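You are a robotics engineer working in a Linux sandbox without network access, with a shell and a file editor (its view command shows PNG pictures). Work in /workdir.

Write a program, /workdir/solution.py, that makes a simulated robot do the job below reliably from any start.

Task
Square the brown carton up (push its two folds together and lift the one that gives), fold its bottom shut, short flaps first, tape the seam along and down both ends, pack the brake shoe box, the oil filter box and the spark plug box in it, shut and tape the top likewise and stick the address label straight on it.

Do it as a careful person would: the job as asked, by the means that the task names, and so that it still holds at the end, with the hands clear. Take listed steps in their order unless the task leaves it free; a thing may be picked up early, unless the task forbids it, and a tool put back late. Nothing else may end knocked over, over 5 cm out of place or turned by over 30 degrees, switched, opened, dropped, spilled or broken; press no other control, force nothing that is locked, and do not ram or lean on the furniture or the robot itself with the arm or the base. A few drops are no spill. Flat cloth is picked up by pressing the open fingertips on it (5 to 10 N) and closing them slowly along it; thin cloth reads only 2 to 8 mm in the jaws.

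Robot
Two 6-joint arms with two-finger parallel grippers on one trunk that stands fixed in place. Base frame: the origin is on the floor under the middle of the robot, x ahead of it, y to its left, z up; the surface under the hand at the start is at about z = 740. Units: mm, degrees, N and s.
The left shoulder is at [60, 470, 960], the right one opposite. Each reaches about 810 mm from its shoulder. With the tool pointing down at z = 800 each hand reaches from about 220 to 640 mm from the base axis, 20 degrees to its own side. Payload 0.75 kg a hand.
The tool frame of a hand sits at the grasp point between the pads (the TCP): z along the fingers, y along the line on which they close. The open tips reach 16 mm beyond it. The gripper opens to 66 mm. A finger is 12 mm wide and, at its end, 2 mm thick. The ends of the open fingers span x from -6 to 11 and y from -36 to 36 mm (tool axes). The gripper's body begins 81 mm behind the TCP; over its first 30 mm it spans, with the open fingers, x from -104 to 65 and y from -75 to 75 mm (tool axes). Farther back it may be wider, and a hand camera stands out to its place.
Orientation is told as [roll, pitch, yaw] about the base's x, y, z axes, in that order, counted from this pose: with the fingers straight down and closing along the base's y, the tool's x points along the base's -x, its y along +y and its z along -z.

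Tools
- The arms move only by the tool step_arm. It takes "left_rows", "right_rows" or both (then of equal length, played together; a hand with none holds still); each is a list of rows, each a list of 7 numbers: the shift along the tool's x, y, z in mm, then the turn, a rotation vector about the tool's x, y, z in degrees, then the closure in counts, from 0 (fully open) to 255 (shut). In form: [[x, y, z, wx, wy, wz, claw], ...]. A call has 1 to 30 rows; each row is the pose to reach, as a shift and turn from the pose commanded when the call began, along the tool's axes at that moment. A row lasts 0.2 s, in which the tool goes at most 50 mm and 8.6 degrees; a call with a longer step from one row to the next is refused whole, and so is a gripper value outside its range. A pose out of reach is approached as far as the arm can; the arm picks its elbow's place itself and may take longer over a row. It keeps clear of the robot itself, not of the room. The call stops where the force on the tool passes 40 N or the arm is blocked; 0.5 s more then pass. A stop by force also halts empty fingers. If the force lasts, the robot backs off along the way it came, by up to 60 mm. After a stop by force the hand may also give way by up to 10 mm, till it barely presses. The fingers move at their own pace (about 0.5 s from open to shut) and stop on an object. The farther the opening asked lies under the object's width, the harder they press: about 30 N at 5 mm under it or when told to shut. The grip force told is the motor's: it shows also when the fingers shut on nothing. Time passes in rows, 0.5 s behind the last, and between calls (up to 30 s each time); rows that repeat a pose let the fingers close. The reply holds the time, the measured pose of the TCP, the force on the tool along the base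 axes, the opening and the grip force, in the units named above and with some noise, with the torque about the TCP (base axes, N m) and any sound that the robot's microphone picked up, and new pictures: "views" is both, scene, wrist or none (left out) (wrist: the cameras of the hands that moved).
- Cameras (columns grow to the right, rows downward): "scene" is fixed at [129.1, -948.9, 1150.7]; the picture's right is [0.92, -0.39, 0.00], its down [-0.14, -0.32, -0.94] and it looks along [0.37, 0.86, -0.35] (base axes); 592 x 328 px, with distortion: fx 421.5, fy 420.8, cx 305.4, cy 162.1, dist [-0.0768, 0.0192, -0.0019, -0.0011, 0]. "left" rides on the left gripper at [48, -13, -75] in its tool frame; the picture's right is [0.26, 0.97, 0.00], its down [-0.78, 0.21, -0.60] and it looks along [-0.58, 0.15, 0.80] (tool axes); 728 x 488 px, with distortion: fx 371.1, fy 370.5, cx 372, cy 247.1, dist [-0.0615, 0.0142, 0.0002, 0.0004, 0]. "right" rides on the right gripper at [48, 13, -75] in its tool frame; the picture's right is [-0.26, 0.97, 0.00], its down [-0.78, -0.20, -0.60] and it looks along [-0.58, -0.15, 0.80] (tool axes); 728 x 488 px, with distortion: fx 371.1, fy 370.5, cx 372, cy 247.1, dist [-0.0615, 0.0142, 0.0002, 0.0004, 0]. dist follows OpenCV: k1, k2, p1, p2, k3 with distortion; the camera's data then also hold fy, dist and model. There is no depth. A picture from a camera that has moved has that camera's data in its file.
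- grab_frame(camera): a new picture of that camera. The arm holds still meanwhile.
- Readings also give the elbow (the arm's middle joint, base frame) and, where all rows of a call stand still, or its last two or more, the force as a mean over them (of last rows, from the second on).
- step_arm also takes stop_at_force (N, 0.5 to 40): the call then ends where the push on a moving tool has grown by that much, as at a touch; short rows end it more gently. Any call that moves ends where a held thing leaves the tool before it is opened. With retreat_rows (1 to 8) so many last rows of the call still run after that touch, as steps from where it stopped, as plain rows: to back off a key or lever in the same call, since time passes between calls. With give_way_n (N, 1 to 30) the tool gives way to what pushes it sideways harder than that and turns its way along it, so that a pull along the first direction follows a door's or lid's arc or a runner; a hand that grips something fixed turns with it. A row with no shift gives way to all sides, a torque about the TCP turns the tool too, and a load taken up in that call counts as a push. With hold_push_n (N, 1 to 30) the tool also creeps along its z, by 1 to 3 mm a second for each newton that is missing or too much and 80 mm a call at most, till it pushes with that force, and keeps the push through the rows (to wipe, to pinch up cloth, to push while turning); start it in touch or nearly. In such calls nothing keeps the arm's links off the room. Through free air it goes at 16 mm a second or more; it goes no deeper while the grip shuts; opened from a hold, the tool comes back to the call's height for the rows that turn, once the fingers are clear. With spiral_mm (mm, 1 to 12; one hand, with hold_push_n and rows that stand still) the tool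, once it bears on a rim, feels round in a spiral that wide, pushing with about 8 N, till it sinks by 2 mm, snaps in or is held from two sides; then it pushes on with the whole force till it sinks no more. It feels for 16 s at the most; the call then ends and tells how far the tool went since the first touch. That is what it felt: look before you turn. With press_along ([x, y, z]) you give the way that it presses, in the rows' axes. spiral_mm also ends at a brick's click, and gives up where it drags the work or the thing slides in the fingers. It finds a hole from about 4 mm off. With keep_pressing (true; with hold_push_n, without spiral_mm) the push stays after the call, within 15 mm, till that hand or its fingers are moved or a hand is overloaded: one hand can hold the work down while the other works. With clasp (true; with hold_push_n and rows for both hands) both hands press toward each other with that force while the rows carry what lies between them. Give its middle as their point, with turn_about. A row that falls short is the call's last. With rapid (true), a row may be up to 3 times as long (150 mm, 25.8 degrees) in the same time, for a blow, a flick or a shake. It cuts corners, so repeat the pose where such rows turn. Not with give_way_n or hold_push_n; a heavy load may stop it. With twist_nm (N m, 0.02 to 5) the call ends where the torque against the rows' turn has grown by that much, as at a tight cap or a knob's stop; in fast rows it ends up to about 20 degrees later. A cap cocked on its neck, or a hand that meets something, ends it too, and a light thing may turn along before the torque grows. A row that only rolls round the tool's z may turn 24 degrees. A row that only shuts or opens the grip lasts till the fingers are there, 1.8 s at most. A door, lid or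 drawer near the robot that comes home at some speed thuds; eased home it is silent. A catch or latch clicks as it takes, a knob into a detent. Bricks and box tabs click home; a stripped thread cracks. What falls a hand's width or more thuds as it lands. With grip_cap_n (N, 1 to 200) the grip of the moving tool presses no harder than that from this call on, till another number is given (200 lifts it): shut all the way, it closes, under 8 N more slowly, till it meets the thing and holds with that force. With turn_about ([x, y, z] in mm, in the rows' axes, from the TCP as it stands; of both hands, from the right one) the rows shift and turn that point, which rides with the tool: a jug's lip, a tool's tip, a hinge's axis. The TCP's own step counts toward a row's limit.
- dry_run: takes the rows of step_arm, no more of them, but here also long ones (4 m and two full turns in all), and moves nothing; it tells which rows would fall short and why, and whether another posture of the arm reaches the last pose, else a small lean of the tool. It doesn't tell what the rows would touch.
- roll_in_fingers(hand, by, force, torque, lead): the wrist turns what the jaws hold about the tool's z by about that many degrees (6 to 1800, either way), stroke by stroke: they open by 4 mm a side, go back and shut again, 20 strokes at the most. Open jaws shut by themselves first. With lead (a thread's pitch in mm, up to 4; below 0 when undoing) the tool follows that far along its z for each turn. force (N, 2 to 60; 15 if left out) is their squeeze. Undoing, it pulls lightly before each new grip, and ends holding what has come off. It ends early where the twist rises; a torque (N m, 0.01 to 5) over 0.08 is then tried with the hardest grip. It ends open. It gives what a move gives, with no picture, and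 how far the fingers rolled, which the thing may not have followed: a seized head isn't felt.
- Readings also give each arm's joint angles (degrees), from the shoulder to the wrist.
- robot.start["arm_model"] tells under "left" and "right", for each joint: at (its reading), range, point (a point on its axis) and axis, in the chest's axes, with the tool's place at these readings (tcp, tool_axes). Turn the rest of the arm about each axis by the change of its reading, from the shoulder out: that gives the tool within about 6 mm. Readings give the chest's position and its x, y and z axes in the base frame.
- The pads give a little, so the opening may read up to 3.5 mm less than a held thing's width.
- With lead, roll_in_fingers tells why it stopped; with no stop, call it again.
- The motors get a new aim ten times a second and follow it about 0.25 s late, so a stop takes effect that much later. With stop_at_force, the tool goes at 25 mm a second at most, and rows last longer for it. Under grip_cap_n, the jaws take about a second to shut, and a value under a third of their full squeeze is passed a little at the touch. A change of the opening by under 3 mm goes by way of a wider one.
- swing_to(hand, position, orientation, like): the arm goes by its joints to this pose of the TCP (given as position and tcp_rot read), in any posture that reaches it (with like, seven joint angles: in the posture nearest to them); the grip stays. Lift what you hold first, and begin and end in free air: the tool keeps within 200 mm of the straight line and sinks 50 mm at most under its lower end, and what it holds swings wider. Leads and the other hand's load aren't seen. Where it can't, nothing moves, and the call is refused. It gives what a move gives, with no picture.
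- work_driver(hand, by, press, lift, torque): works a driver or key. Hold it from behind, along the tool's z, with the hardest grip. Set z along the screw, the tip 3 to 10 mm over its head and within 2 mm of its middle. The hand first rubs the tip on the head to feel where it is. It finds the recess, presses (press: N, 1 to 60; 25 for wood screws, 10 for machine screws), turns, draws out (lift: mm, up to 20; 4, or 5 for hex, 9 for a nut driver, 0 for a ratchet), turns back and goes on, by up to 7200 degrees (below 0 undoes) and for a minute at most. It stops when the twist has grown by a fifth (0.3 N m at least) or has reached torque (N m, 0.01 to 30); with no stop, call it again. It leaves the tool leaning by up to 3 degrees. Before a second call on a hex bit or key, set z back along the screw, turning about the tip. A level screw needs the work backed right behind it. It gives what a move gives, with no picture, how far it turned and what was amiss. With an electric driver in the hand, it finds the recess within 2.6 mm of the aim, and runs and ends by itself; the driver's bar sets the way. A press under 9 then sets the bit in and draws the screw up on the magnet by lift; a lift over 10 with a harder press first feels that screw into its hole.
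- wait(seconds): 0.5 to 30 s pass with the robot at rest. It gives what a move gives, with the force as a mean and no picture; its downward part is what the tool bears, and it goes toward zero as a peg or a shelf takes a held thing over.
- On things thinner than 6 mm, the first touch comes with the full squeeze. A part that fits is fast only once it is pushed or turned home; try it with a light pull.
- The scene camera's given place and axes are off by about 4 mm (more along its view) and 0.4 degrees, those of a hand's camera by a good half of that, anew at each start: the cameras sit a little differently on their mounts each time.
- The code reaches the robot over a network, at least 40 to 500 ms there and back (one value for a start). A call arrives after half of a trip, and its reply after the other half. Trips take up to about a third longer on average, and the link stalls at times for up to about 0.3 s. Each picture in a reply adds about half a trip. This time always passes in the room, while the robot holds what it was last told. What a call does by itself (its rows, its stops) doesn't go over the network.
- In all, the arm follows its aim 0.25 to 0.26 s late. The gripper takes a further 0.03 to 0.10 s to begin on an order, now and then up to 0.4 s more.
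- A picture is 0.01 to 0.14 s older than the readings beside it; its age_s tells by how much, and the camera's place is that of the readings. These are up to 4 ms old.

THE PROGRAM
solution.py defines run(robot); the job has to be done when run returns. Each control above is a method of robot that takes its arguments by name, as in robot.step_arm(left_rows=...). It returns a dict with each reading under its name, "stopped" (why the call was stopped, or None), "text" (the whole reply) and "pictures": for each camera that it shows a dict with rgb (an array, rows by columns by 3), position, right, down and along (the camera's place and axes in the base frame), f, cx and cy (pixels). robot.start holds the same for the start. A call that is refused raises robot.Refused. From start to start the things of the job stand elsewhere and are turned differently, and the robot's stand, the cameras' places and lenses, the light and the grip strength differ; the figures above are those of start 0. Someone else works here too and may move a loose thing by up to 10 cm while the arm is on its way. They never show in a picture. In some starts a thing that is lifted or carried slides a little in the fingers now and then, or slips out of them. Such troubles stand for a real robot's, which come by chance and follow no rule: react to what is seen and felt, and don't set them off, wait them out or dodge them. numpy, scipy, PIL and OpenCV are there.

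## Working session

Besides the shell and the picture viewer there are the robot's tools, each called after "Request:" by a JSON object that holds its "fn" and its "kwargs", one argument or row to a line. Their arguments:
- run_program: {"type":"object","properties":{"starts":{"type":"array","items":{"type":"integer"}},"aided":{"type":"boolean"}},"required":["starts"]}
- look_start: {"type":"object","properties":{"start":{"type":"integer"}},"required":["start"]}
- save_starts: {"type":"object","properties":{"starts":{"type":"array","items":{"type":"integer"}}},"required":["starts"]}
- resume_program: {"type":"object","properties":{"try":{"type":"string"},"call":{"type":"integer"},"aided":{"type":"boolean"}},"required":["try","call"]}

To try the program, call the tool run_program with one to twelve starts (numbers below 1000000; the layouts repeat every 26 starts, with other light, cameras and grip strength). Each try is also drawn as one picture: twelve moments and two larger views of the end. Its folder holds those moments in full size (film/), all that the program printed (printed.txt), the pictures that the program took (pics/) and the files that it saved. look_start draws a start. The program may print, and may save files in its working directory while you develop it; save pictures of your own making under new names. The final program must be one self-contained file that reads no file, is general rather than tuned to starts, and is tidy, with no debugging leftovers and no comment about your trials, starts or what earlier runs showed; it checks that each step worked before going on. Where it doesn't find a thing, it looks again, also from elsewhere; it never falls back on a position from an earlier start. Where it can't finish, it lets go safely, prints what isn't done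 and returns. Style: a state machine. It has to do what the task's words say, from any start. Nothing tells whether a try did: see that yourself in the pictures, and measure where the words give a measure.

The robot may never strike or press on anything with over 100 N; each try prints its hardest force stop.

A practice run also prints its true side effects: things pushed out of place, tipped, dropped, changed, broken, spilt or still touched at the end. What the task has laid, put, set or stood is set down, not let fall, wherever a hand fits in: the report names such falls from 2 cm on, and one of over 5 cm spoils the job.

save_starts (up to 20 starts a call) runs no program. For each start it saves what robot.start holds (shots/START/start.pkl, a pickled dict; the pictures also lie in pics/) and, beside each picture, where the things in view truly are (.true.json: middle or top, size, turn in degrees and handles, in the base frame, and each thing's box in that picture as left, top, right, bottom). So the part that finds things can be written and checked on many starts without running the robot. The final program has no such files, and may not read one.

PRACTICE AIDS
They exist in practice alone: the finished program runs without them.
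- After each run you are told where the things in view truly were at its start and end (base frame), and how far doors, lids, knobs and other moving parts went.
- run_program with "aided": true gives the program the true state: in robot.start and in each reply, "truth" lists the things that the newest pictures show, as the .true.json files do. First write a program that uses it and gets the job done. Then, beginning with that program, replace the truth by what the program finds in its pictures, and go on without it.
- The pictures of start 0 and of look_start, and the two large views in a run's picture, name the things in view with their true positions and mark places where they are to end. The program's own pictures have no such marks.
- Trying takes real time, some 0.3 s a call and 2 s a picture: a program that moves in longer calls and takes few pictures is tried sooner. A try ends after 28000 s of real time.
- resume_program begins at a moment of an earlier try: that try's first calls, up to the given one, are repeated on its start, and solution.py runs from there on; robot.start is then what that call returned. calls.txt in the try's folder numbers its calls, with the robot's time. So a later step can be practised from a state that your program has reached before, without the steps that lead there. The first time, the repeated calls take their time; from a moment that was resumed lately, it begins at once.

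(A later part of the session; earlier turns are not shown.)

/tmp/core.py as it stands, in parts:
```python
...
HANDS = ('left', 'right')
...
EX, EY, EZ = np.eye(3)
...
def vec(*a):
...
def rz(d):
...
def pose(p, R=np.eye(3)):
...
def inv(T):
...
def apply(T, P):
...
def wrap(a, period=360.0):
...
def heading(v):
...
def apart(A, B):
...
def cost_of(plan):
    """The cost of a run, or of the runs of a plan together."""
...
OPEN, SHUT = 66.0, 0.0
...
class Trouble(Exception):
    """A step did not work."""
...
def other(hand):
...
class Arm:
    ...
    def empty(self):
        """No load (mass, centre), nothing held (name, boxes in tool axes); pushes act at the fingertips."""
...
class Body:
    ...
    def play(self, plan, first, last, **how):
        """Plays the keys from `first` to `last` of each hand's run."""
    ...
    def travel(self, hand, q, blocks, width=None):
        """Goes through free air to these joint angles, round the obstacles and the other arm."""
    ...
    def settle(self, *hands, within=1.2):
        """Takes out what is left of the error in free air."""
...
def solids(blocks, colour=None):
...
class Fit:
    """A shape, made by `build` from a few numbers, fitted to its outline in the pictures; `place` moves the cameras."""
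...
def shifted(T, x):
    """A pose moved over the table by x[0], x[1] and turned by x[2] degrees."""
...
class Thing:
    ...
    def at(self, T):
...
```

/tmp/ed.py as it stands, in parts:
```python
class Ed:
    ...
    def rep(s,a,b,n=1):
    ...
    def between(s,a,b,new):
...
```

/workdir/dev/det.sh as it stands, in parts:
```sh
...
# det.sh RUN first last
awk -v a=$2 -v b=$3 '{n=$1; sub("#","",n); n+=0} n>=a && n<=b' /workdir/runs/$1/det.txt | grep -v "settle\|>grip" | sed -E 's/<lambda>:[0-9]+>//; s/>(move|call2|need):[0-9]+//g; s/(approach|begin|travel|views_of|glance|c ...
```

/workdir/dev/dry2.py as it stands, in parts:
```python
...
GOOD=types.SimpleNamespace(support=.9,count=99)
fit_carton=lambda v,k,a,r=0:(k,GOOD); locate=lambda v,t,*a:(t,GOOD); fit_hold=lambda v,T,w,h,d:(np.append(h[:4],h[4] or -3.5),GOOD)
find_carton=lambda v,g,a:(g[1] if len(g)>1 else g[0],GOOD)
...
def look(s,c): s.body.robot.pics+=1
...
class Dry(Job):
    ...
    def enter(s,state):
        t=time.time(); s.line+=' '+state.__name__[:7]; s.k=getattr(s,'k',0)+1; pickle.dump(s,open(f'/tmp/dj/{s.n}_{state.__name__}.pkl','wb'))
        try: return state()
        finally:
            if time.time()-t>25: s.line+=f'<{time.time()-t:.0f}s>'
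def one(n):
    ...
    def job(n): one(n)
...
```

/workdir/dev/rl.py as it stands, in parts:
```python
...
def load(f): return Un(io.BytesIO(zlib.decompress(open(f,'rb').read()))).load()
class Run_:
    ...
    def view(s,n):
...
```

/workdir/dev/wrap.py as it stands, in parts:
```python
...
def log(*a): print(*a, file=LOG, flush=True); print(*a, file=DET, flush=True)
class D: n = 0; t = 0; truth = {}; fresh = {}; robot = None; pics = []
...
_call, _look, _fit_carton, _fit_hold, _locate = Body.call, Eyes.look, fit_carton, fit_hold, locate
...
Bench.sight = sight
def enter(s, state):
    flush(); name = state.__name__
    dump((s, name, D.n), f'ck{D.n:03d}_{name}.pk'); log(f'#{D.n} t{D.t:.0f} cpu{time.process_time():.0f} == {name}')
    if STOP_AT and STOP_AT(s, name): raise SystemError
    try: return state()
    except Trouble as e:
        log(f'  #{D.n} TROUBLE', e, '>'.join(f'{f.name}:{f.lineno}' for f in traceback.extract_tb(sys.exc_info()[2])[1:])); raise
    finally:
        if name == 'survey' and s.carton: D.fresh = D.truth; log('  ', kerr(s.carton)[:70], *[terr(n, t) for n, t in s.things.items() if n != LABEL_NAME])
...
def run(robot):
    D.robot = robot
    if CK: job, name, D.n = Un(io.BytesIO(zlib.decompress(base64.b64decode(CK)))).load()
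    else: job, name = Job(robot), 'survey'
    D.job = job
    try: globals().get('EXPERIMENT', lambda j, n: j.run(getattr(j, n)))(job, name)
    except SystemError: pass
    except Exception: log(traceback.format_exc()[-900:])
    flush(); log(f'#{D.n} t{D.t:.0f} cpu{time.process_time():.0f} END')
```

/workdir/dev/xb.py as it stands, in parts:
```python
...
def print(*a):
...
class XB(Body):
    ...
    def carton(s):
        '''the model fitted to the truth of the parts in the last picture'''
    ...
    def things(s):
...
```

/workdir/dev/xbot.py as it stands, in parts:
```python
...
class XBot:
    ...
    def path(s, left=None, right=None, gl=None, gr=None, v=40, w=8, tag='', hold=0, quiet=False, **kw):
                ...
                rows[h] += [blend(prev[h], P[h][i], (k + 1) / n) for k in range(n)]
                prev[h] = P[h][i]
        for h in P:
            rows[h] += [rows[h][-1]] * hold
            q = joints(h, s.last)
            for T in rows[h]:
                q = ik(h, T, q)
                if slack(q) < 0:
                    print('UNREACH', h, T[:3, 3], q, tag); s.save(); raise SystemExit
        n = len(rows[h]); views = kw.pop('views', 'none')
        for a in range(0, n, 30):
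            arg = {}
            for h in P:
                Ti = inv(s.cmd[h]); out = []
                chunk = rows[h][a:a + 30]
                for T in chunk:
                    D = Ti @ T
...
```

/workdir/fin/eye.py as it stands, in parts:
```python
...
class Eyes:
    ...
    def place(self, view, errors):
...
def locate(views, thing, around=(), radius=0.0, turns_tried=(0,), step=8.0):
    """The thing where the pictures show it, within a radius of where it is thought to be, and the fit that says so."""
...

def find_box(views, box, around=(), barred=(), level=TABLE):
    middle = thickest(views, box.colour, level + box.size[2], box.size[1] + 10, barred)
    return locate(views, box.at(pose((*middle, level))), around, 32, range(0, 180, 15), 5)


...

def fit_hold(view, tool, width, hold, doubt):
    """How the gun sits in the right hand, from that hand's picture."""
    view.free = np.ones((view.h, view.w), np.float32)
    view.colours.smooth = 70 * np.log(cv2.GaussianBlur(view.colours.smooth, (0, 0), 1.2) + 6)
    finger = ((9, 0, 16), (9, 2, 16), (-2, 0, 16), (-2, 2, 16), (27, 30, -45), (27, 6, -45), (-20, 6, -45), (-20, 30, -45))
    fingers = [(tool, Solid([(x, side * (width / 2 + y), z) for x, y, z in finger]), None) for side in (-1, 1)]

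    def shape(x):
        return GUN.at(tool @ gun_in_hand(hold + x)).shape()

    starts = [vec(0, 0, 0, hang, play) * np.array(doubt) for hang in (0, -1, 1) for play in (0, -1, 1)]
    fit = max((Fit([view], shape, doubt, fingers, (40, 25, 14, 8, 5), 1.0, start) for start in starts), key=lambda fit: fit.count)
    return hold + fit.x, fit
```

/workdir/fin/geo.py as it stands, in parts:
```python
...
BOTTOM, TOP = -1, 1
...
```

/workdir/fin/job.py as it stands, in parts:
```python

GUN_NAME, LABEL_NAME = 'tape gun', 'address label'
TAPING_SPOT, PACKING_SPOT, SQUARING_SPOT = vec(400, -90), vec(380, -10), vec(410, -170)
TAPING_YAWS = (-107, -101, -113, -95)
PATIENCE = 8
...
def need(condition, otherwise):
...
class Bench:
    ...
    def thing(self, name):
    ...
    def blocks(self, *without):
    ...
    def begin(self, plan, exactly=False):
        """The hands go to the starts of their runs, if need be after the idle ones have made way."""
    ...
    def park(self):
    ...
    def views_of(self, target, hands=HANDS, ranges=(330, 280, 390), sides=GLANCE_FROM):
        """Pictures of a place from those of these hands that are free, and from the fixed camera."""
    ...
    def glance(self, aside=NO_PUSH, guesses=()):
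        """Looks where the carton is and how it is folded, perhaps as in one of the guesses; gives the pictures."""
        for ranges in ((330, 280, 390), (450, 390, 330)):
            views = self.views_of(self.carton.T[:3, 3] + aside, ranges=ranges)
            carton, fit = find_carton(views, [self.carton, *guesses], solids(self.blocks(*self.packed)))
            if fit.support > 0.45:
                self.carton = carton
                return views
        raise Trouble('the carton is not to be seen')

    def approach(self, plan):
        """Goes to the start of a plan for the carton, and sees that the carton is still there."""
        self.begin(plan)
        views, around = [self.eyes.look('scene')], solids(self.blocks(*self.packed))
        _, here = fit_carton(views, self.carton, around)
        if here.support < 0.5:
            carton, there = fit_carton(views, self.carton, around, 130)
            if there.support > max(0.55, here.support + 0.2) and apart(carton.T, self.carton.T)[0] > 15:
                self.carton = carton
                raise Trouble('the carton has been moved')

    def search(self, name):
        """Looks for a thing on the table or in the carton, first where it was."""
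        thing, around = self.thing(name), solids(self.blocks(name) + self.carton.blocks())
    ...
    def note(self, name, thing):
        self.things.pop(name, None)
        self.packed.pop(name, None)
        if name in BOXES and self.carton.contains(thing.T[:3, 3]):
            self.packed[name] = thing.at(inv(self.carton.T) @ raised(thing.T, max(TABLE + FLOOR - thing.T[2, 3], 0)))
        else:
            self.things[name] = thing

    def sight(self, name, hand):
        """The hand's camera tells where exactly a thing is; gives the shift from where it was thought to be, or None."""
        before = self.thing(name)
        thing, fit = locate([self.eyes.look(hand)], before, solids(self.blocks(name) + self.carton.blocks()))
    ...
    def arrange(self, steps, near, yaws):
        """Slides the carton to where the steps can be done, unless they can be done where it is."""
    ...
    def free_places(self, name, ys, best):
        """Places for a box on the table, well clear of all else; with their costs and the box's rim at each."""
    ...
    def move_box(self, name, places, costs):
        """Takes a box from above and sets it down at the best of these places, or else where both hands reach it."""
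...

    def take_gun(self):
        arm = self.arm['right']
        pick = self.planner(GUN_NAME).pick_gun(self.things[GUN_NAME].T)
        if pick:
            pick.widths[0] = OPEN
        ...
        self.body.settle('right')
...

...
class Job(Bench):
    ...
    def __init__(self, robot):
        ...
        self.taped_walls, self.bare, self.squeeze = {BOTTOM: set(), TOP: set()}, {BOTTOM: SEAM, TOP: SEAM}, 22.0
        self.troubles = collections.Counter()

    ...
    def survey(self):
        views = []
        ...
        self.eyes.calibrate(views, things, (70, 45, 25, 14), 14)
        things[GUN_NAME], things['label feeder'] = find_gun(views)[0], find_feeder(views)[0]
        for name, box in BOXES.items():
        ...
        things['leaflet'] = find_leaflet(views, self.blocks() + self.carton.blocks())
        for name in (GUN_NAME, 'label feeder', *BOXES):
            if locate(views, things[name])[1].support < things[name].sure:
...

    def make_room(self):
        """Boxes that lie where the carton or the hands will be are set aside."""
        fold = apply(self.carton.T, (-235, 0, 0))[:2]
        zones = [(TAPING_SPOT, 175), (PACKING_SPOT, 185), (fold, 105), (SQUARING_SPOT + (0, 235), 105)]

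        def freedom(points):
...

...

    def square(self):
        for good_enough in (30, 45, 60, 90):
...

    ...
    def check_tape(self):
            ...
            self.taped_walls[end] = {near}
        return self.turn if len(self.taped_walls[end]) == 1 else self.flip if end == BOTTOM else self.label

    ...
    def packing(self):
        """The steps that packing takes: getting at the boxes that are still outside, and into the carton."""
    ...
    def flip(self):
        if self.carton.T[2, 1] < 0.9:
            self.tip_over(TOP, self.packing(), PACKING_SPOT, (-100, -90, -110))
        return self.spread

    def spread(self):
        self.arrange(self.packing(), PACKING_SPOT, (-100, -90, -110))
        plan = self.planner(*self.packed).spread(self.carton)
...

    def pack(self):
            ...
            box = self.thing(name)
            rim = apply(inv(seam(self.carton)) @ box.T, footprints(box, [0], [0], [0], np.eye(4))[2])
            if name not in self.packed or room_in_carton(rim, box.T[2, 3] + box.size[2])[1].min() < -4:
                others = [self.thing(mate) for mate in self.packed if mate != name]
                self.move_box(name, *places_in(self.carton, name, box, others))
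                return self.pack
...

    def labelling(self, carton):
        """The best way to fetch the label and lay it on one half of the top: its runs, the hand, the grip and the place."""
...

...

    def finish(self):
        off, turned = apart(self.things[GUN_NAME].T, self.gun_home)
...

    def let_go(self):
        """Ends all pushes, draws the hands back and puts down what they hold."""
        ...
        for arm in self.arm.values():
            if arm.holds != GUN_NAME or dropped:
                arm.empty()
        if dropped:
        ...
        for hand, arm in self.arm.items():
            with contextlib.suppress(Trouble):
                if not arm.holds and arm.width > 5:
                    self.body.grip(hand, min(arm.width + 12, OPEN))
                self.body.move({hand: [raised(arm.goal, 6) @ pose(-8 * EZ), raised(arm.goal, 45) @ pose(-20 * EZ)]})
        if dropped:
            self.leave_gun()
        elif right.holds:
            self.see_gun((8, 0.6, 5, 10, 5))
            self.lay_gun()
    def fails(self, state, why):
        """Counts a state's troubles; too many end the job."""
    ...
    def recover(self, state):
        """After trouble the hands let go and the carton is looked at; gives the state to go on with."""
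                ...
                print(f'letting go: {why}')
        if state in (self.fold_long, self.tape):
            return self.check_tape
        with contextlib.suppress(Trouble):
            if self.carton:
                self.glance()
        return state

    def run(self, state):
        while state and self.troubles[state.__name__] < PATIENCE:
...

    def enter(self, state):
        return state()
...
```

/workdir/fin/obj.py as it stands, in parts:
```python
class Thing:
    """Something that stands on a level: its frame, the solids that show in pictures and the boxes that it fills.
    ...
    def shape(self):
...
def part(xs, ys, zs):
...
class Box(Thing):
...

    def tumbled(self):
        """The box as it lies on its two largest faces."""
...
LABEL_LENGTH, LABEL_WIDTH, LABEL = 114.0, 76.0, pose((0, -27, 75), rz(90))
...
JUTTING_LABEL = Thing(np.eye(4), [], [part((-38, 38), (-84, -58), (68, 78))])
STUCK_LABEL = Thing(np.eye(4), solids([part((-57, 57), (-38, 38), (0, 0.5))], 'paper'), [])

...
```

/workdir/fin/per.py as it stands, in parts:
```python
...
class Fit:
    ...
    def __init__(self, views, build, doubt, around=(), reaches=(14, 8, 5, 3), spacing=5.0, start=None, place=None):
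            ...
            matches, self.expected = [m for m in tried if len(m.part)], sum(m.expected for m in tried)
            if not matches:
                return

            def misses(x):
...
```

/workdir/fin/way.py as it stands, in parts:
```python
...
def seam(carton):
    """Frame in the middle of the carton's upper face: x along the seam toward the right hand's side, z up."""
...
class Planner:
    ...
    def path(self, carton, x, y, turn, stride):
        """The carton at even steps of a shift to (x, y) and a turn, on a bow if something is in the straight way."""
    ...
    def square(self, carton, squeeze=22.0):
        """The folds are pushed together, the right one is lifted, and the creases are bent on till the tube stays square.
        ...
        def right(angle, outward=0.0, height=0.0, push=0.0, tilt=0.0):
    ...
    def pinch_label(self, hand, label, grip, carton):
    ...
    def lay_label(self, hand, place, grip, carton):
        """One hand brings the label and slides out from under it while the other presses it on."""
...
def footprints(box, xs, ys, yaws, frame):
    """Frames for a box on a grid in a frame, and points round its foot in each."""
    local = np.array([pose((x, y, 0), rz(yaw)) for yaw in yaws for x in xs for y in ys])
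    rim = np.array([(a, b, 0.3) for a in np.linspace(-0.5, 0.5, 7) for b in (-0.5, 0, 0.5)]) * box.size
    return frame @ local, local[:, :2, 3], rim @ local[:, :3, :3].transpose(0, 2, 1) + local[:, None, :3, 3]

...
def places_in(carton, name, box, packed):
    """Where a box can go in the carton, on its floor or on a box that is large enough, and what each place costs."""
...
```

View /workdir/view/a.png

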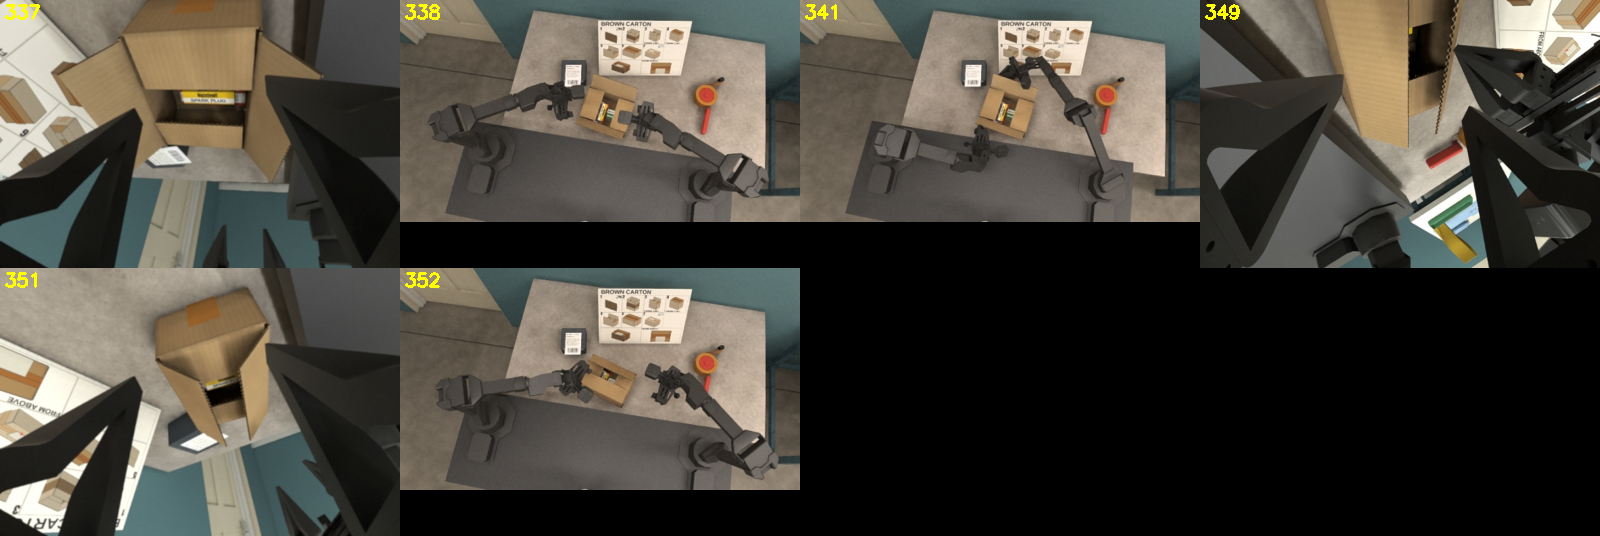

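```bash
cd /workdir/dev; cat > t_tmp.py <<'E'
from rl import *
for d in sorted(glob.glob('/workdir/runs/05[4-9]_*')+glob.glob('/workdir/runs/060_*')):
    last={}; out=[]
    for f in sorted(glob.glob(d+'/v[0-9]*.pk')):
        try: m=load(f)
        except Exception: break
        for name,t in m['truth'].items():
            key={'red tape gun':GUN_NAME}.get(name,name)
            if key in m['things'] and key not in (LABEL_NAME,'leaflet'):
                off=np.linalg.norm(m['things'][key].T[:2,3]-t['centre'][:2])
                if off>25 and last.get(key,(0,0))[1]<=25: out.append(f"{key[:5]} #{last.get(key,(0,))[0]}->{m['n']} {m['things'][key].T[:2,3].round()}->{t['centre'][:2]}")
                last[key]=(m['n'],off)
    if out: print(os.path.basename(d),out)
E
python3 t_tmp.py; sed -n '/^3[0-9] /,/^5[0-3] /p' ../runs/060_start10/det.txt | sed -E 's/<lambda>:[0-9]+>//; s/>move:[0-9]+>call2:[0-9]+//' | cut -c1-150 | head -20
```

```text
058_start11 ['spark #47->50 [343. 160.]->[430.0, 152.0]']
060_start10 ['oil f #49->52 [392. 238.]->[433.0, 168.0]']
30 t72 survey:2047>travel:712>call2:2457 rows18   | r at[ 327. -470. 1022.] lag[-0.6 -0.3 -0.5] p[0. 0. 0.] F[-0.  1. -3.] w66.0
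   (275,-192,-84) back[-0.  -3.  -0.3] front[ 1.5 -2.8 -0.5] bb 0/0 shear tape [ 352. -500.][ 0.3 -3.9  0.2] label[549.  79.][ 2.7 -3.9 -0.4] brake[32
#31 t72 cpu38 == make_room
32 t106 make_room:2079>move_box:1921>close_in:1818>begin:1739>travel:712>call2:2457 rows16   | l at[324.  97. 826.] lag[-2.1  0.5 -0.1] p[0. 0. 0.] F[
  #33 sight brake[326.  97.][ 1.8 -2.2 -0.5] 
34 t107 make_room:2079>move_box:1922 rows6   | l at[324.  97. 784.] lag[-1.4  0.   0.5] p[0. 0. 0.] F[1. 0. 2.] w66.0
35 t108 make_room:2079>move_box:1923>settle:741>call2:2457 rows1   | l at[324.  97. 783.] lag[-1.3  0.1 -1.3] p[0. 0. 0.] F[-6.  6.  2.] w66.0
36 t109 make_room:2079>move_box:1923>settle:741>call2:2457 rows1   | l at[326.  97. 783.] lag[-0.1 -0.2 -0.8] p[0. 0. 0.] F[ 0.  0. -5.] w66.0
37 t111 make_room:2079>move_box:1924 rows6   | l at[326.  98. 755.] lag[-0.1  1.1 -1.2] p[0. 0. 0.] F[-0.  1.  4.] w66.0
38 t112 make_room:2079>move_box:1926>grip:690 rows4   | l at[326.  97. 755.] lag[ 0.2  0.5 -1.4] p[0. 0. 0.] F[-1. -0.  5.] w53.5
39 t115 make_room:2079>move_box:1930 rows9   | l at[325.  98. 823.] lag[-1.1  0.7 -3. ] p[0. 0. 0.] F[-0. -0. -7.] w53.5
40 t119 make_room:2079>move_box:1931>begin:1739>travel:712>call2:2457 rows18   | l at[449. 350. 828.] lag[-1.2 -0.  -1.4] p[0. 0. 0.] F[ 7. -3. -4.] w
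41 t121 make_room:2079>move_box:1933 rows5   | l at[448. 351. 793.] lag[-1.6  0.7 -1.1] p[0. 0. 0.] F[ 1. -0.  1.] w53.5
42 t121 make_room:2079>move_box:1934>settle:741>call2:2457 rows1   | l at[450. 351. 792.] lag[-0.1  1.1 -1.5] p[0. 0. 0.] F[-2.  2.  0.] w53.5
43 t122 make_room:2079>move_box:1934>settle:741>call2:2457 rows1   | l at[448. 350. 794.] lag[-1.5 -0.3 -0.2] p[0. 0. 0.] F[ 3. -1. -6.] w53.5
44 t123 make_room:2079>move_box:1934>settle:741>call2:2457 rows1   | l at[451. 350. 794.] lag[ 0.6 -0.1  0.2] p[0. 0. 0.] F[ 8. -2. -5.] w53.5
45 t125 make_room:2079>move_box:1935 rows7   | l at[450. 350. 760.] lag[ 0.4 -0.5  0.5] p[0. 0. 0.] F[ 1. -0.  1.] w53.5
46 t126 make_room:2079>move_box:1945>grip:690 rows4   | l at[450. 350. 759.] lag[ 0.3 -0.4  0.3] p[0. 0. 0.] F[-3.  2.  3.] w62.4
47 t129 make_room:2079>move_box:1946 rows9   | l at[451. 349. 830.] lag[ 0.9 -1.1  1.4] p[0. 0. 0.] F[ 1.  1. -4.] w62.4
48 t130 make_room:2079>move_box:1947>grip:690 rows4   | l at[451. 349. 831.] lag[ 1.  -0.9  2.3] p[0. 0. 0.] F[-0. -1. -4.] w66.0
```

```bash
cd /workdir/dev; sed -n '/^#49 /,/^6[0-3] /p' ../runs/060_start10/det.txt | sed -E 's/<lambda>:[0-9]+>//; s/>move:[0-9]+>call2:[0-9]+//' | cut -c1-170 | head -8;  sed -n '/^4[5-9] /,/^6[0-3] /p' ../runs/058_start11/det.txt | sed -E 's/<lambda>:[0-9]+>//; s/>move:[0-9]+>call2:[0-9]+//' | cut -c1-150 | head -14; cat > t_tmp.py <<'E'
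from rl import *
for d in sys.argv[1:]:
    R=Run_(d); S={}; t0=time.time(); k=0
    for n in R.ns[13:]:
        m=load(f'{R.d}/v{n:03d}.pk')
        if m['camera']!='scene' or n>330: continue
        v=R.view(n); k+=1
        for name,th in m['things'].items():
            if name in (LABEL_NAME,'leaflet'): continue
            around=solids([b for o,t in m['things'].items() if o not in(name,'leaflet') for b in t.blocks()]+m['carton'].blocks())
            f=Fit([v],lambda x:th.at(shifted(th.T,x)).shape(),[20,20,10],around,(5,3),4.0)
            S.setdefault(name[:5],[]).append(f'{f.count}/{f.expected}')
    print(d,(time.time()-t0)/k)
    for name in S: print('  ',name,' '.join(S[name]))
E
python3 t_tmp.py 060_start10 060_start5 060_start0 | cut -c1-260
```

```text
#49 t130 cpu39 == make_room
#49 t130 cpu39 == square
50 t136 square:2085>drag_flat:2126>approach:1775>begin:1739>travel:712>call2:2457 rows14   | l at[257. -58. 781.] lag[-4.1 -0.3 -0.1] p[0. 0. 0.] F[-4. 10.  2.] w0.0
51 t139 square:2085>drag_flat:2126>approach:1775>begin:1739>travel:712>call2:2457 rows10   | r at[ 288. -326.  782.] lag[0.1 0.4 1.2] p[0. 0. 0.] F[ 1. -0.  2.] w0.0
53 t142 square:2085>drag_flat:2128 rows10   | l at[256. -56. 750.] lag[-5.6  2.5 -1.4] p[ 0.  0. -7.] F[-1.  3. 12.] w0.0 | r at[ 286. -328.  752.] lag[-2.3 -0.9  1.4] p[
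54 t145 square:2085>drag_flat:2129 rows12   | l at[338. -35. 752.] lag[0.6 0.7 0.8] p[ 3.8  1.2 -7. ] F[-9.  7.  8.] w0.0 | r at[ 320. -306.  752.] lag[-2.6 -1.5  0.9] p[
55 t146 square:2085>drag_flat:2130>catch_up:726 rows1   | l at[338. -35. 752.] lag[1.6 1.4 0.9] p[ 3.8  1.2 -7. ] F[-7.  8. 10.] w0.0 | r at[ 321. -306.  752.] lag[-4.9 -
56 t147 square:2085>drag_flat:2132 rows5   | l at[338. -36. 753.] lag[1.4 0.5 2.3] p[0. 0. 0.] F[-5. 11.  5.] w0.0 | r at[ 322. -306.  751.] lag[-3.7 -2.7  0.2] p[0. 0. 0
45 t133 make_room:2071>move_box:1944 rows9   | l at[308. 310. 828.] lag[-2.1 -0.2 -0.6] p[0. 0. 0.] F[ 0. -0. -5.] w62.4
46 t134 make_room:2071>move_box:1945>grip:693 rows4   | l at[309. 309. 830.] lag[-0.5 -0.9  1. ] p[0. 0. 0.] F[ 2. -1. -3.] w66.0
  #47 sight brake[308. 309.][ 1.2  2.1 -0.5] 
#47 t134 cpu31 == make_room
48 t141 make_room:2071>move_box:1919>close_in:1816>begin:1737>travel:715>call2:2422 rows20   | l at[334. 243. 826.] lag[ 0.6  1.9 -0.8] p[0. 0. 0.] F[
49 t146 make_room:2071>move_box:1919>close_in:1816>begin:1737>travel:715>call2:2422 rows19   | l at[343. 162. 818.] lag[-0.2  1.8 -0.3] p[0. 0. 0.] F[
  #50 sight spark[343. 160.][-87.    7.9  -0.1] NONE
51 t150 make_room:2071>move_box:1919>close_in:1819>search:1786>views_of:1757>begin:1737>travel:715>call2:2422 rows12   | l at[316. 225. 958.] lag[1.7 
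52 t154 make_room:2071>move_box:1919>close_in:1819>search:1786>views_of:1757>begin:1737>travel:715>call2:2422 rows17   | r at[306.  73. 951.] lag[-1.6
  #55 TROUBLE the spark plug box has been moved make_room:2071>move_box:1919>close_in:1820
56 t157 let_go:2345 rows1   | l at[315. 226. 958.] lag[ 0.9  1.9 -0.3] p[0. 0. 0.] F[ 3. -3.  2.] w66.0 | r at[307.  74. 951.] lag[-1.2 -0.9  1.1] p[0
57 t159 let_go:2349>grip:693 rows4   | l at[315. 226. 958.] lag[ 0.8  1.9 -0.3] p[0. 0. 0.] F[ 4. -4. -0.] w66.0
58 t161 let_go:2351 rows9   | l at[ 304.  228. 1018.] lag[-0.7  0.3 -2.7] p[0. 0. 0.] F[ 1. -0. -4.] w66.0
59 t163 let_go:2349>grip:693 rows4   | r at[307.  74. 951.] lag[-1.2 -0.8  0.9] p[0. 0. 0.] F[-2. -4. -1.] w66.0
060_start10 0.12156702280044555
   tape  32/41 58/61 7/8 49/50 5/12 20/21 39/40 3/4 41/45 7/8 0/6 0/6 2/8 2/8 1/8 10/11 31/33 24/26 14/14 14/14
   label 52/73 53/73 52/72 53/70 56/73 57/60 29/30 40/44 53/63 8/10 46/53 7/15 50/57 12/18 53/57 26/29 56/70 57/73 57/72 9/15
   oil f 0/18 0/3 0/0 0/0 0/4 0/0 0/19 0/10 0/1 0/19 0/7 0/19 0/0 0/19 0/0 0/19 0/14 0/17 0/0 0/19
   spark 0/0 0/0 9/10 3/3 10/10 21/21 21/21 20/21 21/21 20/21 20/21 21/21 2/6 21/21 0/4 21/21 0/0 0/0 15/16 21/21
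   brake 23/23 22/22 15/16 13/14 15/16 3/3 9/10 0/0 2/2 0/0 0/0 0/0 18/18 2/2 18/19 4/4 22/23 23/23 12/13 3/3
060_start5 0.12089300155639648
   tape  20/22 33/37 31/36 17/19 35/42 7/9 21/23 30/33 19/20 16/21 21/24 39/43 4/8 18/22 6/10 10/10 27/30 43/46 53/57 32/35 45/49 48/52
   label 64/74 57/57 60/63 55/56 43/43 28/28 30/43 3/4 43/43 9/17 32/32 14/16 64/74 63/74 49/49 8/22 34/34 16/26 70/74 62/64 72/74 40/43
   oil f 15/15 6/6 0/0 0/0 0/0 7/7 17/17 1/1 0/0 3/3 1/1 16/16 14/14 17/17 0/0 0/0 0/0 13/13 0/0 2/2 0/0
   brake 1/1 6/6 9/13 9/15 12/22 10/16 19/28 16/28 9/15 18/28 15/24 21/28 5/5 12/13 9/18 18/28 17/27 21/28 2/3 8/8 4/7
   spark 6/6 0/0 3/4 5/5 10/10 19/19 13/13 9/9 2/2 5/5 9/9 14/14 0/0 0/0 7/7 0/0 8/8 10/10 6/6 0/0 9/9
060_start0 0.11432807786124093
   tape  70/71 70/71 70/71 70/71 70/71 70/71 70/71 70/71 70/71 70/71 70/71 70/71
   label 10/57 0/0 5/20 0/0 0/10 5/33 0/0 30/61 28/57 33/57 27/50 28/52 22/54 27/54
   brake 10/16 20/21 2/2 20/21 8/9 0/0 0/0 11/11 11/11 11/11 1/1 13/14 13/14 13/14
   oil f 12/14 0/0 12/12 0/0 3/3 0/0 0/4 0/0 0/0 0/0 0/0 0/0 0/0 0/0
   spark 12/15 12/15 9/11 12/15 7/8 0/2 0/3 10/11 8/11 9/11 6/8 12/14 10/12 10/12
```

```bash
cd /workdir/dev; cat > t_tmp.py <<'E'
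from ed import Ed
with Ed('obj.py') as e:
    e.rep("STUCK_LABEL = Thing(","FLAT_LABEL = Thing(")
with Ed('eye.py') as e:
    e.rep("def find_box(views",'''def strayed(views, thing, around):
    """The thing at its new place, if the pictures show its old one bare and it close by."""
    fit = Fit(views, lambda x: thing.at(shifted(thing.T, x)).shape(), [20, 20, 10], around, (5, 3), 4.0)
    if fit.expected < 12 or fit.support > 0.2:
        return None
    found, fit = locate(views, thing, around, 125, range(-30, 31, 10), 6)
    return found if fit.support > 0.65 and fit.count > 11 and apart(found.T, thing.T)[0] > 20 else None


def find_box(views''')
with Ed('per.py') as e:
    e.rep("""            if not matches:
                return
""","""            if not matches:
                return
""")
with Ed('job.py') as e:
    e.rep("""            if fit.support > 0.45:
                self.carton = carton
                return views
""","""            if fit.support > 0.45:
                self.carton = carton
                self.watch(views[-1:])
                return views
""")
    e.rep('''    def approach(self, plan):
        """Goes to the start of a plan for the carton, and sees that the carton is still there."""''','''    def watch(self, views):
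        """Notes the loose things that someone has moved; gives their names."""
        moved = []
        for name in (name for name in (GUN_NAME, FEEDER_NAME, *BOXES) if name in self.things):
            found = strayed(views, self.things[name], solids(self.blocks(name, LABEL_NAME, 'leaflet', *self.packed) + self.carton.blocks()))
            if found:
                self.note(name, found)
                moved.append(name)
        if GUN_NAME in moved:
            self.gun_home = self.gun_left = self.things[GUN_NAME].T
        return moved

    def approach(self, plan):
        """Goes to the start of a plan, and sees that the carton and the other things are still where they were."""''')
    e.rep("""                raise Trouble('the carton has been moved')
""","""                raise Trouble('the carton has been moved')
        for name in self.watch(views):
            raise Trouble(f'the {name} has been moved')
""")
    e.rep("""        else:
            self.things[name] = thing
""","""        else:
            self.things[name] = thing
        if name == FEEDER_NAME and LABEL_NAME in self.things:
            self.things[LABEL_NAME] = JUTTING_LABEL.at(thing.T)
""")
    e.rep("GUN_NAME, LABEL_NAME = 'tape gun', 'address label'","GUN_NAME, FEEDER_NAME, LABEL_NAME = 'tape gun', 'label feeder', 'address label'")
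    e.between("    def make_room(self):","    def square(self):",'''    def make_room(self):
        self.set_aside()
        return self.square

''')
    e.rep("    def take_gun(self):",'''    def set_aside(self):
        """Boxes that lie where the carton or the hands will be are moved away."""
        zones = [(TAPING_SPOT, 175), (PACKING_SPOT, 185)]
        if self.carton.shear < 60:
            zones += [(apply(self.carton.T, (-235, 0, 0))[:2], 105), (SQUARING_SPOT + (0, 235), 105)]

        def freedom(points):
            return np.min([np.linalg.norm(points[..., :2] - middle, axis=-1) - radius for middle, radius in zones], 0)

        for name in (name for name in BOXES if name in self.things):
            for _ in range(2):
                if freedom(self.things[name].rim()).min() < 0:
                    places, costs, rim = self.free_places(name, range(150, 451, 20), (360, 280))
                    free = freedom(rim).min(1)
                    self.move_box(name, places[free > 10], (costs + np.maximum(50 - free, 0) / 10)[free > 10])

    def take_gun(self):''')
    e.rep("""            rim = apply(inv(seam(self.carton)) @ box.T, footprints(box, [0], [0], [0], np.eye(4))[2])
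""","""            rim = apply(inv(seam(self.carton)), box.rim())
""")
    e.rep("""                others = [self.thing(mate) for mate in self.packed if mate != name]
""","""                self.arrange(self.packing()[:-1], PACKING_SPOT, PACKING_YAWS)
                others = [self.thing(mate) for mate in self.packed if mate != name]
""")
    e.rep("self.move_box(name, *places_in(self.carton, name, box, others))","self.move_box(name, *places_in(self.carton, name, self.thing(name), others))")
    e.rep("self.packing(), PACKING_SPOT, (-100, -90, -110))\n        return self.spread","self.packing(), PACKING_SPOT, PACKING_YAWS)\n        return self.spread")
    e.rep("self.arrange(self.packing(), PACKING_SPOT, (-100, -90, -110))","self.arrange(self.packing(), PACKING_SPOT, PACKING_YAWS)")
    e.rep("TAPING_YAWS = (-107, -101, -113, -95)","TAPING_YAWS, PACKING_YAWS = (-107, -101, -113, -95), (-100, -90, -110)")
    e.rep("else self.flip if end == BOTTOM else self.label","else self.flip if end == BOTTOM else self.take_label")
    e.between("    def labelling(self, carton):","    def finish(self):",'''    def laying(self, carton, hand, grip):
        """The best way to lay the label, held so, on one half of the top: the plan and the place."""
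        planner = self.planner(LABEL_NAME, *self.packed)
        places = [seam(carton) @ pose(0 * EX, rz(180 * (hand == 'right'))) @ pose((-20, side, 0)) for side in (-29, 29)]
        return min(((planner.lay_label(hand, place, grip, carton), place) for place in places), key=lambda pair: cost_of(pair[0]))

    def pinching(self, carton):
        """The best way to take the label so that it can be laid: the plan and the grip."""
        planner, best = self.planner(LABEL_NAME, *self.packed), (math.inf, None, None)
        for grip, hand in itertools.product(itertools.product((0, -15, 15, -30, 30), (1, -1)), HANDS):
            pinch = planner.pinch_label(hand, self.things[FEEDER_NAME].T @ LABEL, grip, carton)
            if cost_of(pinch) < best[0]:
                best = min(best, (pinch.cost + cost_of(self.laying(carton, hand, grip)[0]), {hand: pinch}, grip), key=lambda option: option[0])
        return best[1:]

    def take_label(self):
        feeder = self.things[FEEDER_NAME]
        views = self.views_of(apply(feeder.T @ LABEL, (-30, 0, 0)), ['left'], (220, 280, 340), {'left': vec(-0.5, 0.3, 0.8)})
        feeder, fit = locate(views[:1], feeder, solids(self.carton.blocks()))
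        self.note(FEEDER_NAME, feeder) if fit.support > feeder.sure else self.search(FEEDER_NAME)
        self.arrange([lambda k: self.pinching(k)[0]], TAPING_SPOT - (0, 40), (*PACKING_YAWS, -80))
        plan, self.label_grip = self.pinching(self.carton)
        self.approach(plan)
        hand, = plan
        self.body.play(plan, 1, 1)
        self.body.settle(hand)
        self.body.play(plan, 2, 2, speed=4)
        self.body.grip(hand, SHUT)
        self.body.play(plan, 3, 5, speed=5)
        _, fit = locate([self.eyes.look('scene')], FLAT_LABEL.at(self.things[FEEDER_NAME].T @ LABEL), solids(self.carton.blocks()))
        need(fit.support < 0.7 or fit.count < 25, 'the label has stayed on its feeder')
        del self.things[LABEL_NAME]
        self.arm[hand].holds, self.arm[hand].held = LABEL_NAME, [part((-35, 42), (-30, 30), (15, 110))]
        return self.stick_label

    def stick_label(self):
        hand = next((hand for hand in HANDS if self.arm[hand].holds), None)
        if not hand:
            return self.press_label
        plan, self.label_place = self.laying(self.carton, hand, self.label_grip)
        mate = other(hand)
        bring, press = ({h: need(plan, 'there is no way to lay the label')[h]} for h in (hand, mate))
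        self.approach(bring)
        self.body.play(bring, 1, 1, speed=5)
        self.arm[hand].empty()
        self.body.grip(hand, 12)
        self.body.travel(mate, plan[mate].q[1], self.blocks() + self.carton.blocks(), SHUT)
        self.body.settle(mate)
        self.body.play(press, 2, 3, speed=5)
        self.body.play(bring, 3, 5, speed=4)
        self.body.play(press, 4, 5)
        return self.press_label

    def press_label(self):
        self.park()
        for x in (-14, -44, 45):
            dab = self.planner().dab(apply(self.label_place, (x, 0, 0)), self.carton)
            self.begin(dab)
            self.body.play(dab, 1, 4, speed=5)
        views = self.glance()
        label, fit = locate(views, FLAT_LABEL.at(self.label_place), (), 40, range(-20, 21, 5), 5)
        self.label_place = label.T if fit.support > 0.3 else self.label_place
        need(fit.support > 0.5, 'the label is not to be seen flat on the carton')
        self.labelled = abs(wrap(heading(label.T[:3, 0]) - self.carton.yaw, 180)) < 10
        return self.finish

''')
    e.rep("""            if arm.holds != GUN_NAME or dropped:
""","""            if arm.holds not in (GUN_NAME, LABEL_NAME) or arm is right and dropped:
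""")
    e.rep("        elif right.holds:\n","        elif right.holds == GUN_NAME:\n")
    e.rep("""        if state in (self.fold_long, self.tape):
            return self.check_tape
        with contextlib.suppress(Trouble):
            if self.carton:
                self.glance()
        return state
""","""        with contextlib.suppress(Trouble):
            if state not in (self.survey, self.fold_long, self.tape):
                self.glance()
            if state not in (self.survey, self.pack):
                self.set_aside()
        return self.check_tape if state in (self.fold_long, self.tape) else state
""")
    e.between("    def run(self, state):","    def enter(self",'''    def undone(self):
        """What is still to do."""
        done = {'squaring the carton up': self.carton and self.carton.shear > 76,
                'shutting and taping the bottom': len(self.taped_walls[BOTTOM]) == 2,
                **{f'packing the {name}': name in self.packed for name in BOXES},
                'shutting and taping the top': len(self.taped_walls[TOP]) == 2, 'sticking the label on straight': self.labelled}
        return [step for step, is_done in done.items() if not is_done]

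    def run(self, state):
        while state and self.troubles[state.__name__] < PATIENCE:
            try:
                state = self.enter(state)
            except Exception as why:
                self.fails(state, why)
                state = self.recover(state)
        if state and self.carton:
            with contextlib.suppress(Trouble):
                self.let_go()
                self.park()
        print('Not done: ' + ', '.join(self.undone()) if self.undone() else 'The carton is packed, taped and labelled.')

''')
    e.rep("        self.troubles = collections.Counter()","        self.label_grip, self.label_place, self.labelled = None, None, False\n        self.troubles = collections.Counter()")
s=open('/workdir/fin/job.py').read()
s=s.replace("things['label feeder']","things[FEEDER_NAME]").replace("(GUN_NAME, 'label feeder', *BOXES)","(GUN_NAME, FEEDER_NAME, *BOXES)")
open('/workdir/fin/job.py','w').write(s)
with Ed('obj.py') as e:
    e.rep("    def tumbled(self):",'''    def rim(self):
        """Points round its foot."""
        return apply(self.T, np.array([(a, b, 0.3) for a in np.linspace(-0.5, 0.5, 7) for b in (-0.5, 0, 0.5)]) * self.size)

    def tumbled(self):''')
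with Ed('way.py') as e:
    e.rep("""    rim = np.array([(a, b, 0.3) for a in np.linspace(-0.5, 0.5, 7) for b in (-0.5, 0, 0.5)]) * box.size
""","""    rim = box.at(np.eye(4)).rim()
""")
s=open('wrap.py').read()
s=s.replace("""    finally:
        if name == 'survey'""","""    except SystemError: raise
    except Exception: log('  CRASH', traceback.format_exc()[-700:]); raise
    finally:
        if name == 'survey'""").replace("raise SystemError","raise SystemExit").replace("    except SystemError: raise\n","").replace("except SystemError: pass","except SystemExit: pass")
s=s.replace("def enter(s, state):","""_strayed = strayed
def strayed(views, thing, around):
    r = _strayed(views, thing, around)
    if r: log(f'  #{D.n} STRAYED', thing.T[:2, 3], r.T[:2, 3])
    return r
def enter(s, state):""")
s=s.replace("def fit_hold(view","""def locate(views, thing, *a):
    t, f = _locate(views, thing, *a)
    if thing.looks is FLAT_LABEL.looks: log(f'  #{D.n} label {f.support:.2f} n{f.count} shift', (inv(thing.T) @ t.T)[:2, 3], f'{wrap(heading(t.T[:3, 0]) - heading(thing.T[:3, 0])):.1f}')
    return t, f
def fit_hold(view""",1)
open('wrap.py','w').write(s)
s=open('dry2.py').read()
s=s.replace("locate=lambda v,t,*a:(t,GOOD);","locate=lambda v,t,*a:(t,types.SimpleNamespace(support=.6,count=99)); strayed=lambda *a:None;")
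open('dry2.py','w').write(s)
E
python3 t_tmp.py; grep -n "'label feeder'" ../fin/*.py; cat > t_tmp2.py <<'E'
from rl import *
for d in sys.argv[1:]:
    R=Run_(d); t0=time.time(); k=0; out=[]
    for n in R.ns[13:]:
        m=load(f'{R.d}/v{n:03d}.pk')
        if m['camera']!='scene': continue
        v=R.view(n); k+=1
        for name,th in m['things'].items():
            if name in (LABEL_NAME,'leaflet'): continue
            around=solids([b for o,t in m['things'].items() if o not in(name,'leaflet',LABEL_NAME) for b in t.blocks()]+m['carton'].blocks())
            r=strayed([v],th,around)
            if r: out.append(f'{n} {name[:5]} {r.T[:2,3].round()}')
    print(d,round((time.time()-t0)/k,2),out)
    for n in R.ns[-8:]:
        m=load(f'{R.d}/v{n:03d}.pk')
        if m['camera']=='scene': f=locate([R.view(n)],FLAT_LABEL.at(m['things'][FEEDER_NAME].T@LABEL),solids(m['carton'].blocks()))[1]; print('  label on feeder',n,round(f.support,2),f.count)
E
(python3 t_tmp2.py 060_start10 060_start0 058_start7 058_start9 & python3 t_tmp2.py 060_start5 060_start11 058_start11; wait) | cut -c1-300
```

```text
../fin/job.py:3:GUN_NAME, FEEDER_NAME, LABEL_NAME = 'tape gun', 'label feeder', 'address label'
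060_start10 0.22 ['52 oil f [433. 164.]', '94 oil f [434. 165.]', '115 oil f [433. 164.]', '166 oil f [434. 164.]', '220 oil f [434. 164.]', '273 oil f [434. 164.]', '286 oil f [432. 165.]', '296 oil f [433. 165.]']
  label on feeder 346 1.0 6
060_start0 0.14 []
  label on feeder 206 0.71 17
  label on feeder 208 0.71 17
058_start7 0.19 []
058_start9 0.14 []
  label on feeder 106 0.76 26
  label on feeder 109 0.77 27
  label on feeder 129 1.0 3
  label on feeder 137 1.0 3
  label on feeder 145 1.0 3
  label on feeder 153 1.0 3
  label on feeder 163 1.0 3
060_start5 0.13 []
  label on feeder 490 1.0 15
  label on feeder 493 0.73 19
  label on feeder 522 0.0 0
060_start11 0.12 []
  label on feeder 562 0.75 30
  label on feeder 565 0.73 30
  label on feeder 592 0.0 0
058_start11 0.19 ['55 spark [433. 152.]']
  label on feeder 479 0.78 31
  label on feeder 489 0.78 31
  label on feeder 494 0.78 31
```

```bash
cd /workdir; ls; ls fin dev; wc -l fin/*.py; cat dev/build.sh; ps aux | grep python | head
```

```text
__pycache__
dev
fin
pics
runs
shots
solution.py
start0
view
dev:
ba.py
base.py
budget.py
build.sh
cal.py
cal0.py
cal1.py
cal2.py
cal3.py
cal4.py
ck.py
ck_state.py
design.py
det.sh
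dry.py
dry2.py
e1.py
e1b.py
e_a.py
e_cal.py
e_gun.py
e_gun2.py
e_hand.py
e_s.py
e_sq.py
e_sq2.py
e_sq3.py
e_sq4.py
e_tape.py
ed.py
fitcal.py
fitsag.py
geo.py
kin.py
last.sh
lay.py
lib.py
mk.sh
mont.py
mot.py
nose.py
o.sh
obj.py
per.py
pln.py
pt.py
pv.py
rl.py
sift_test.py
stop.py
t_dbg.py
t_flip.py
t_flip2.py
t_go.py
t_gun.py
t_gun2.py
t_hold.py
t_hold2.py
t_lab.py
t_map.py
t_survey.py
t_tape.py
t_tmp.py
t_tmp2.py
tools.py
truth
vis.py
wrap.py
xb.py
xbot.py
xc.py
xf.py
xg.py
xs.py
zoom.py

fin:
cal.py
eye.py
geo.py
job.py
kin.py
mot.py
obj.py
per.py
pln.py
vis.py
way.py
    23 fin/cal.py
   224 fin/eye.py
   198 fin/geo.py
   796 fin/job.py
   166 fin/kin.py
   228 fin/mot.py
    73 fin/obj.py
   243 fin/per.py
   121 fin/pln.py
    32 fin/vis.py
   410 fin/way.py
  2514 total
#!/bin/bash
# build.sh [extra dev files] -> solution.py
cd /workdir/fin; cat kin.py vis.py geo.py pln.py mot.py per.py cal.py obj.py eye.py way.py job.py > /tmp/core.py
cd /workdir/dev; cat /tmp/core.py "$@" > ../solution.py; python3 -m py_compile ../solution.py
agent    12346  0.0  0.0   4320  2680 ?        S    18:27   0:00 grep python
```

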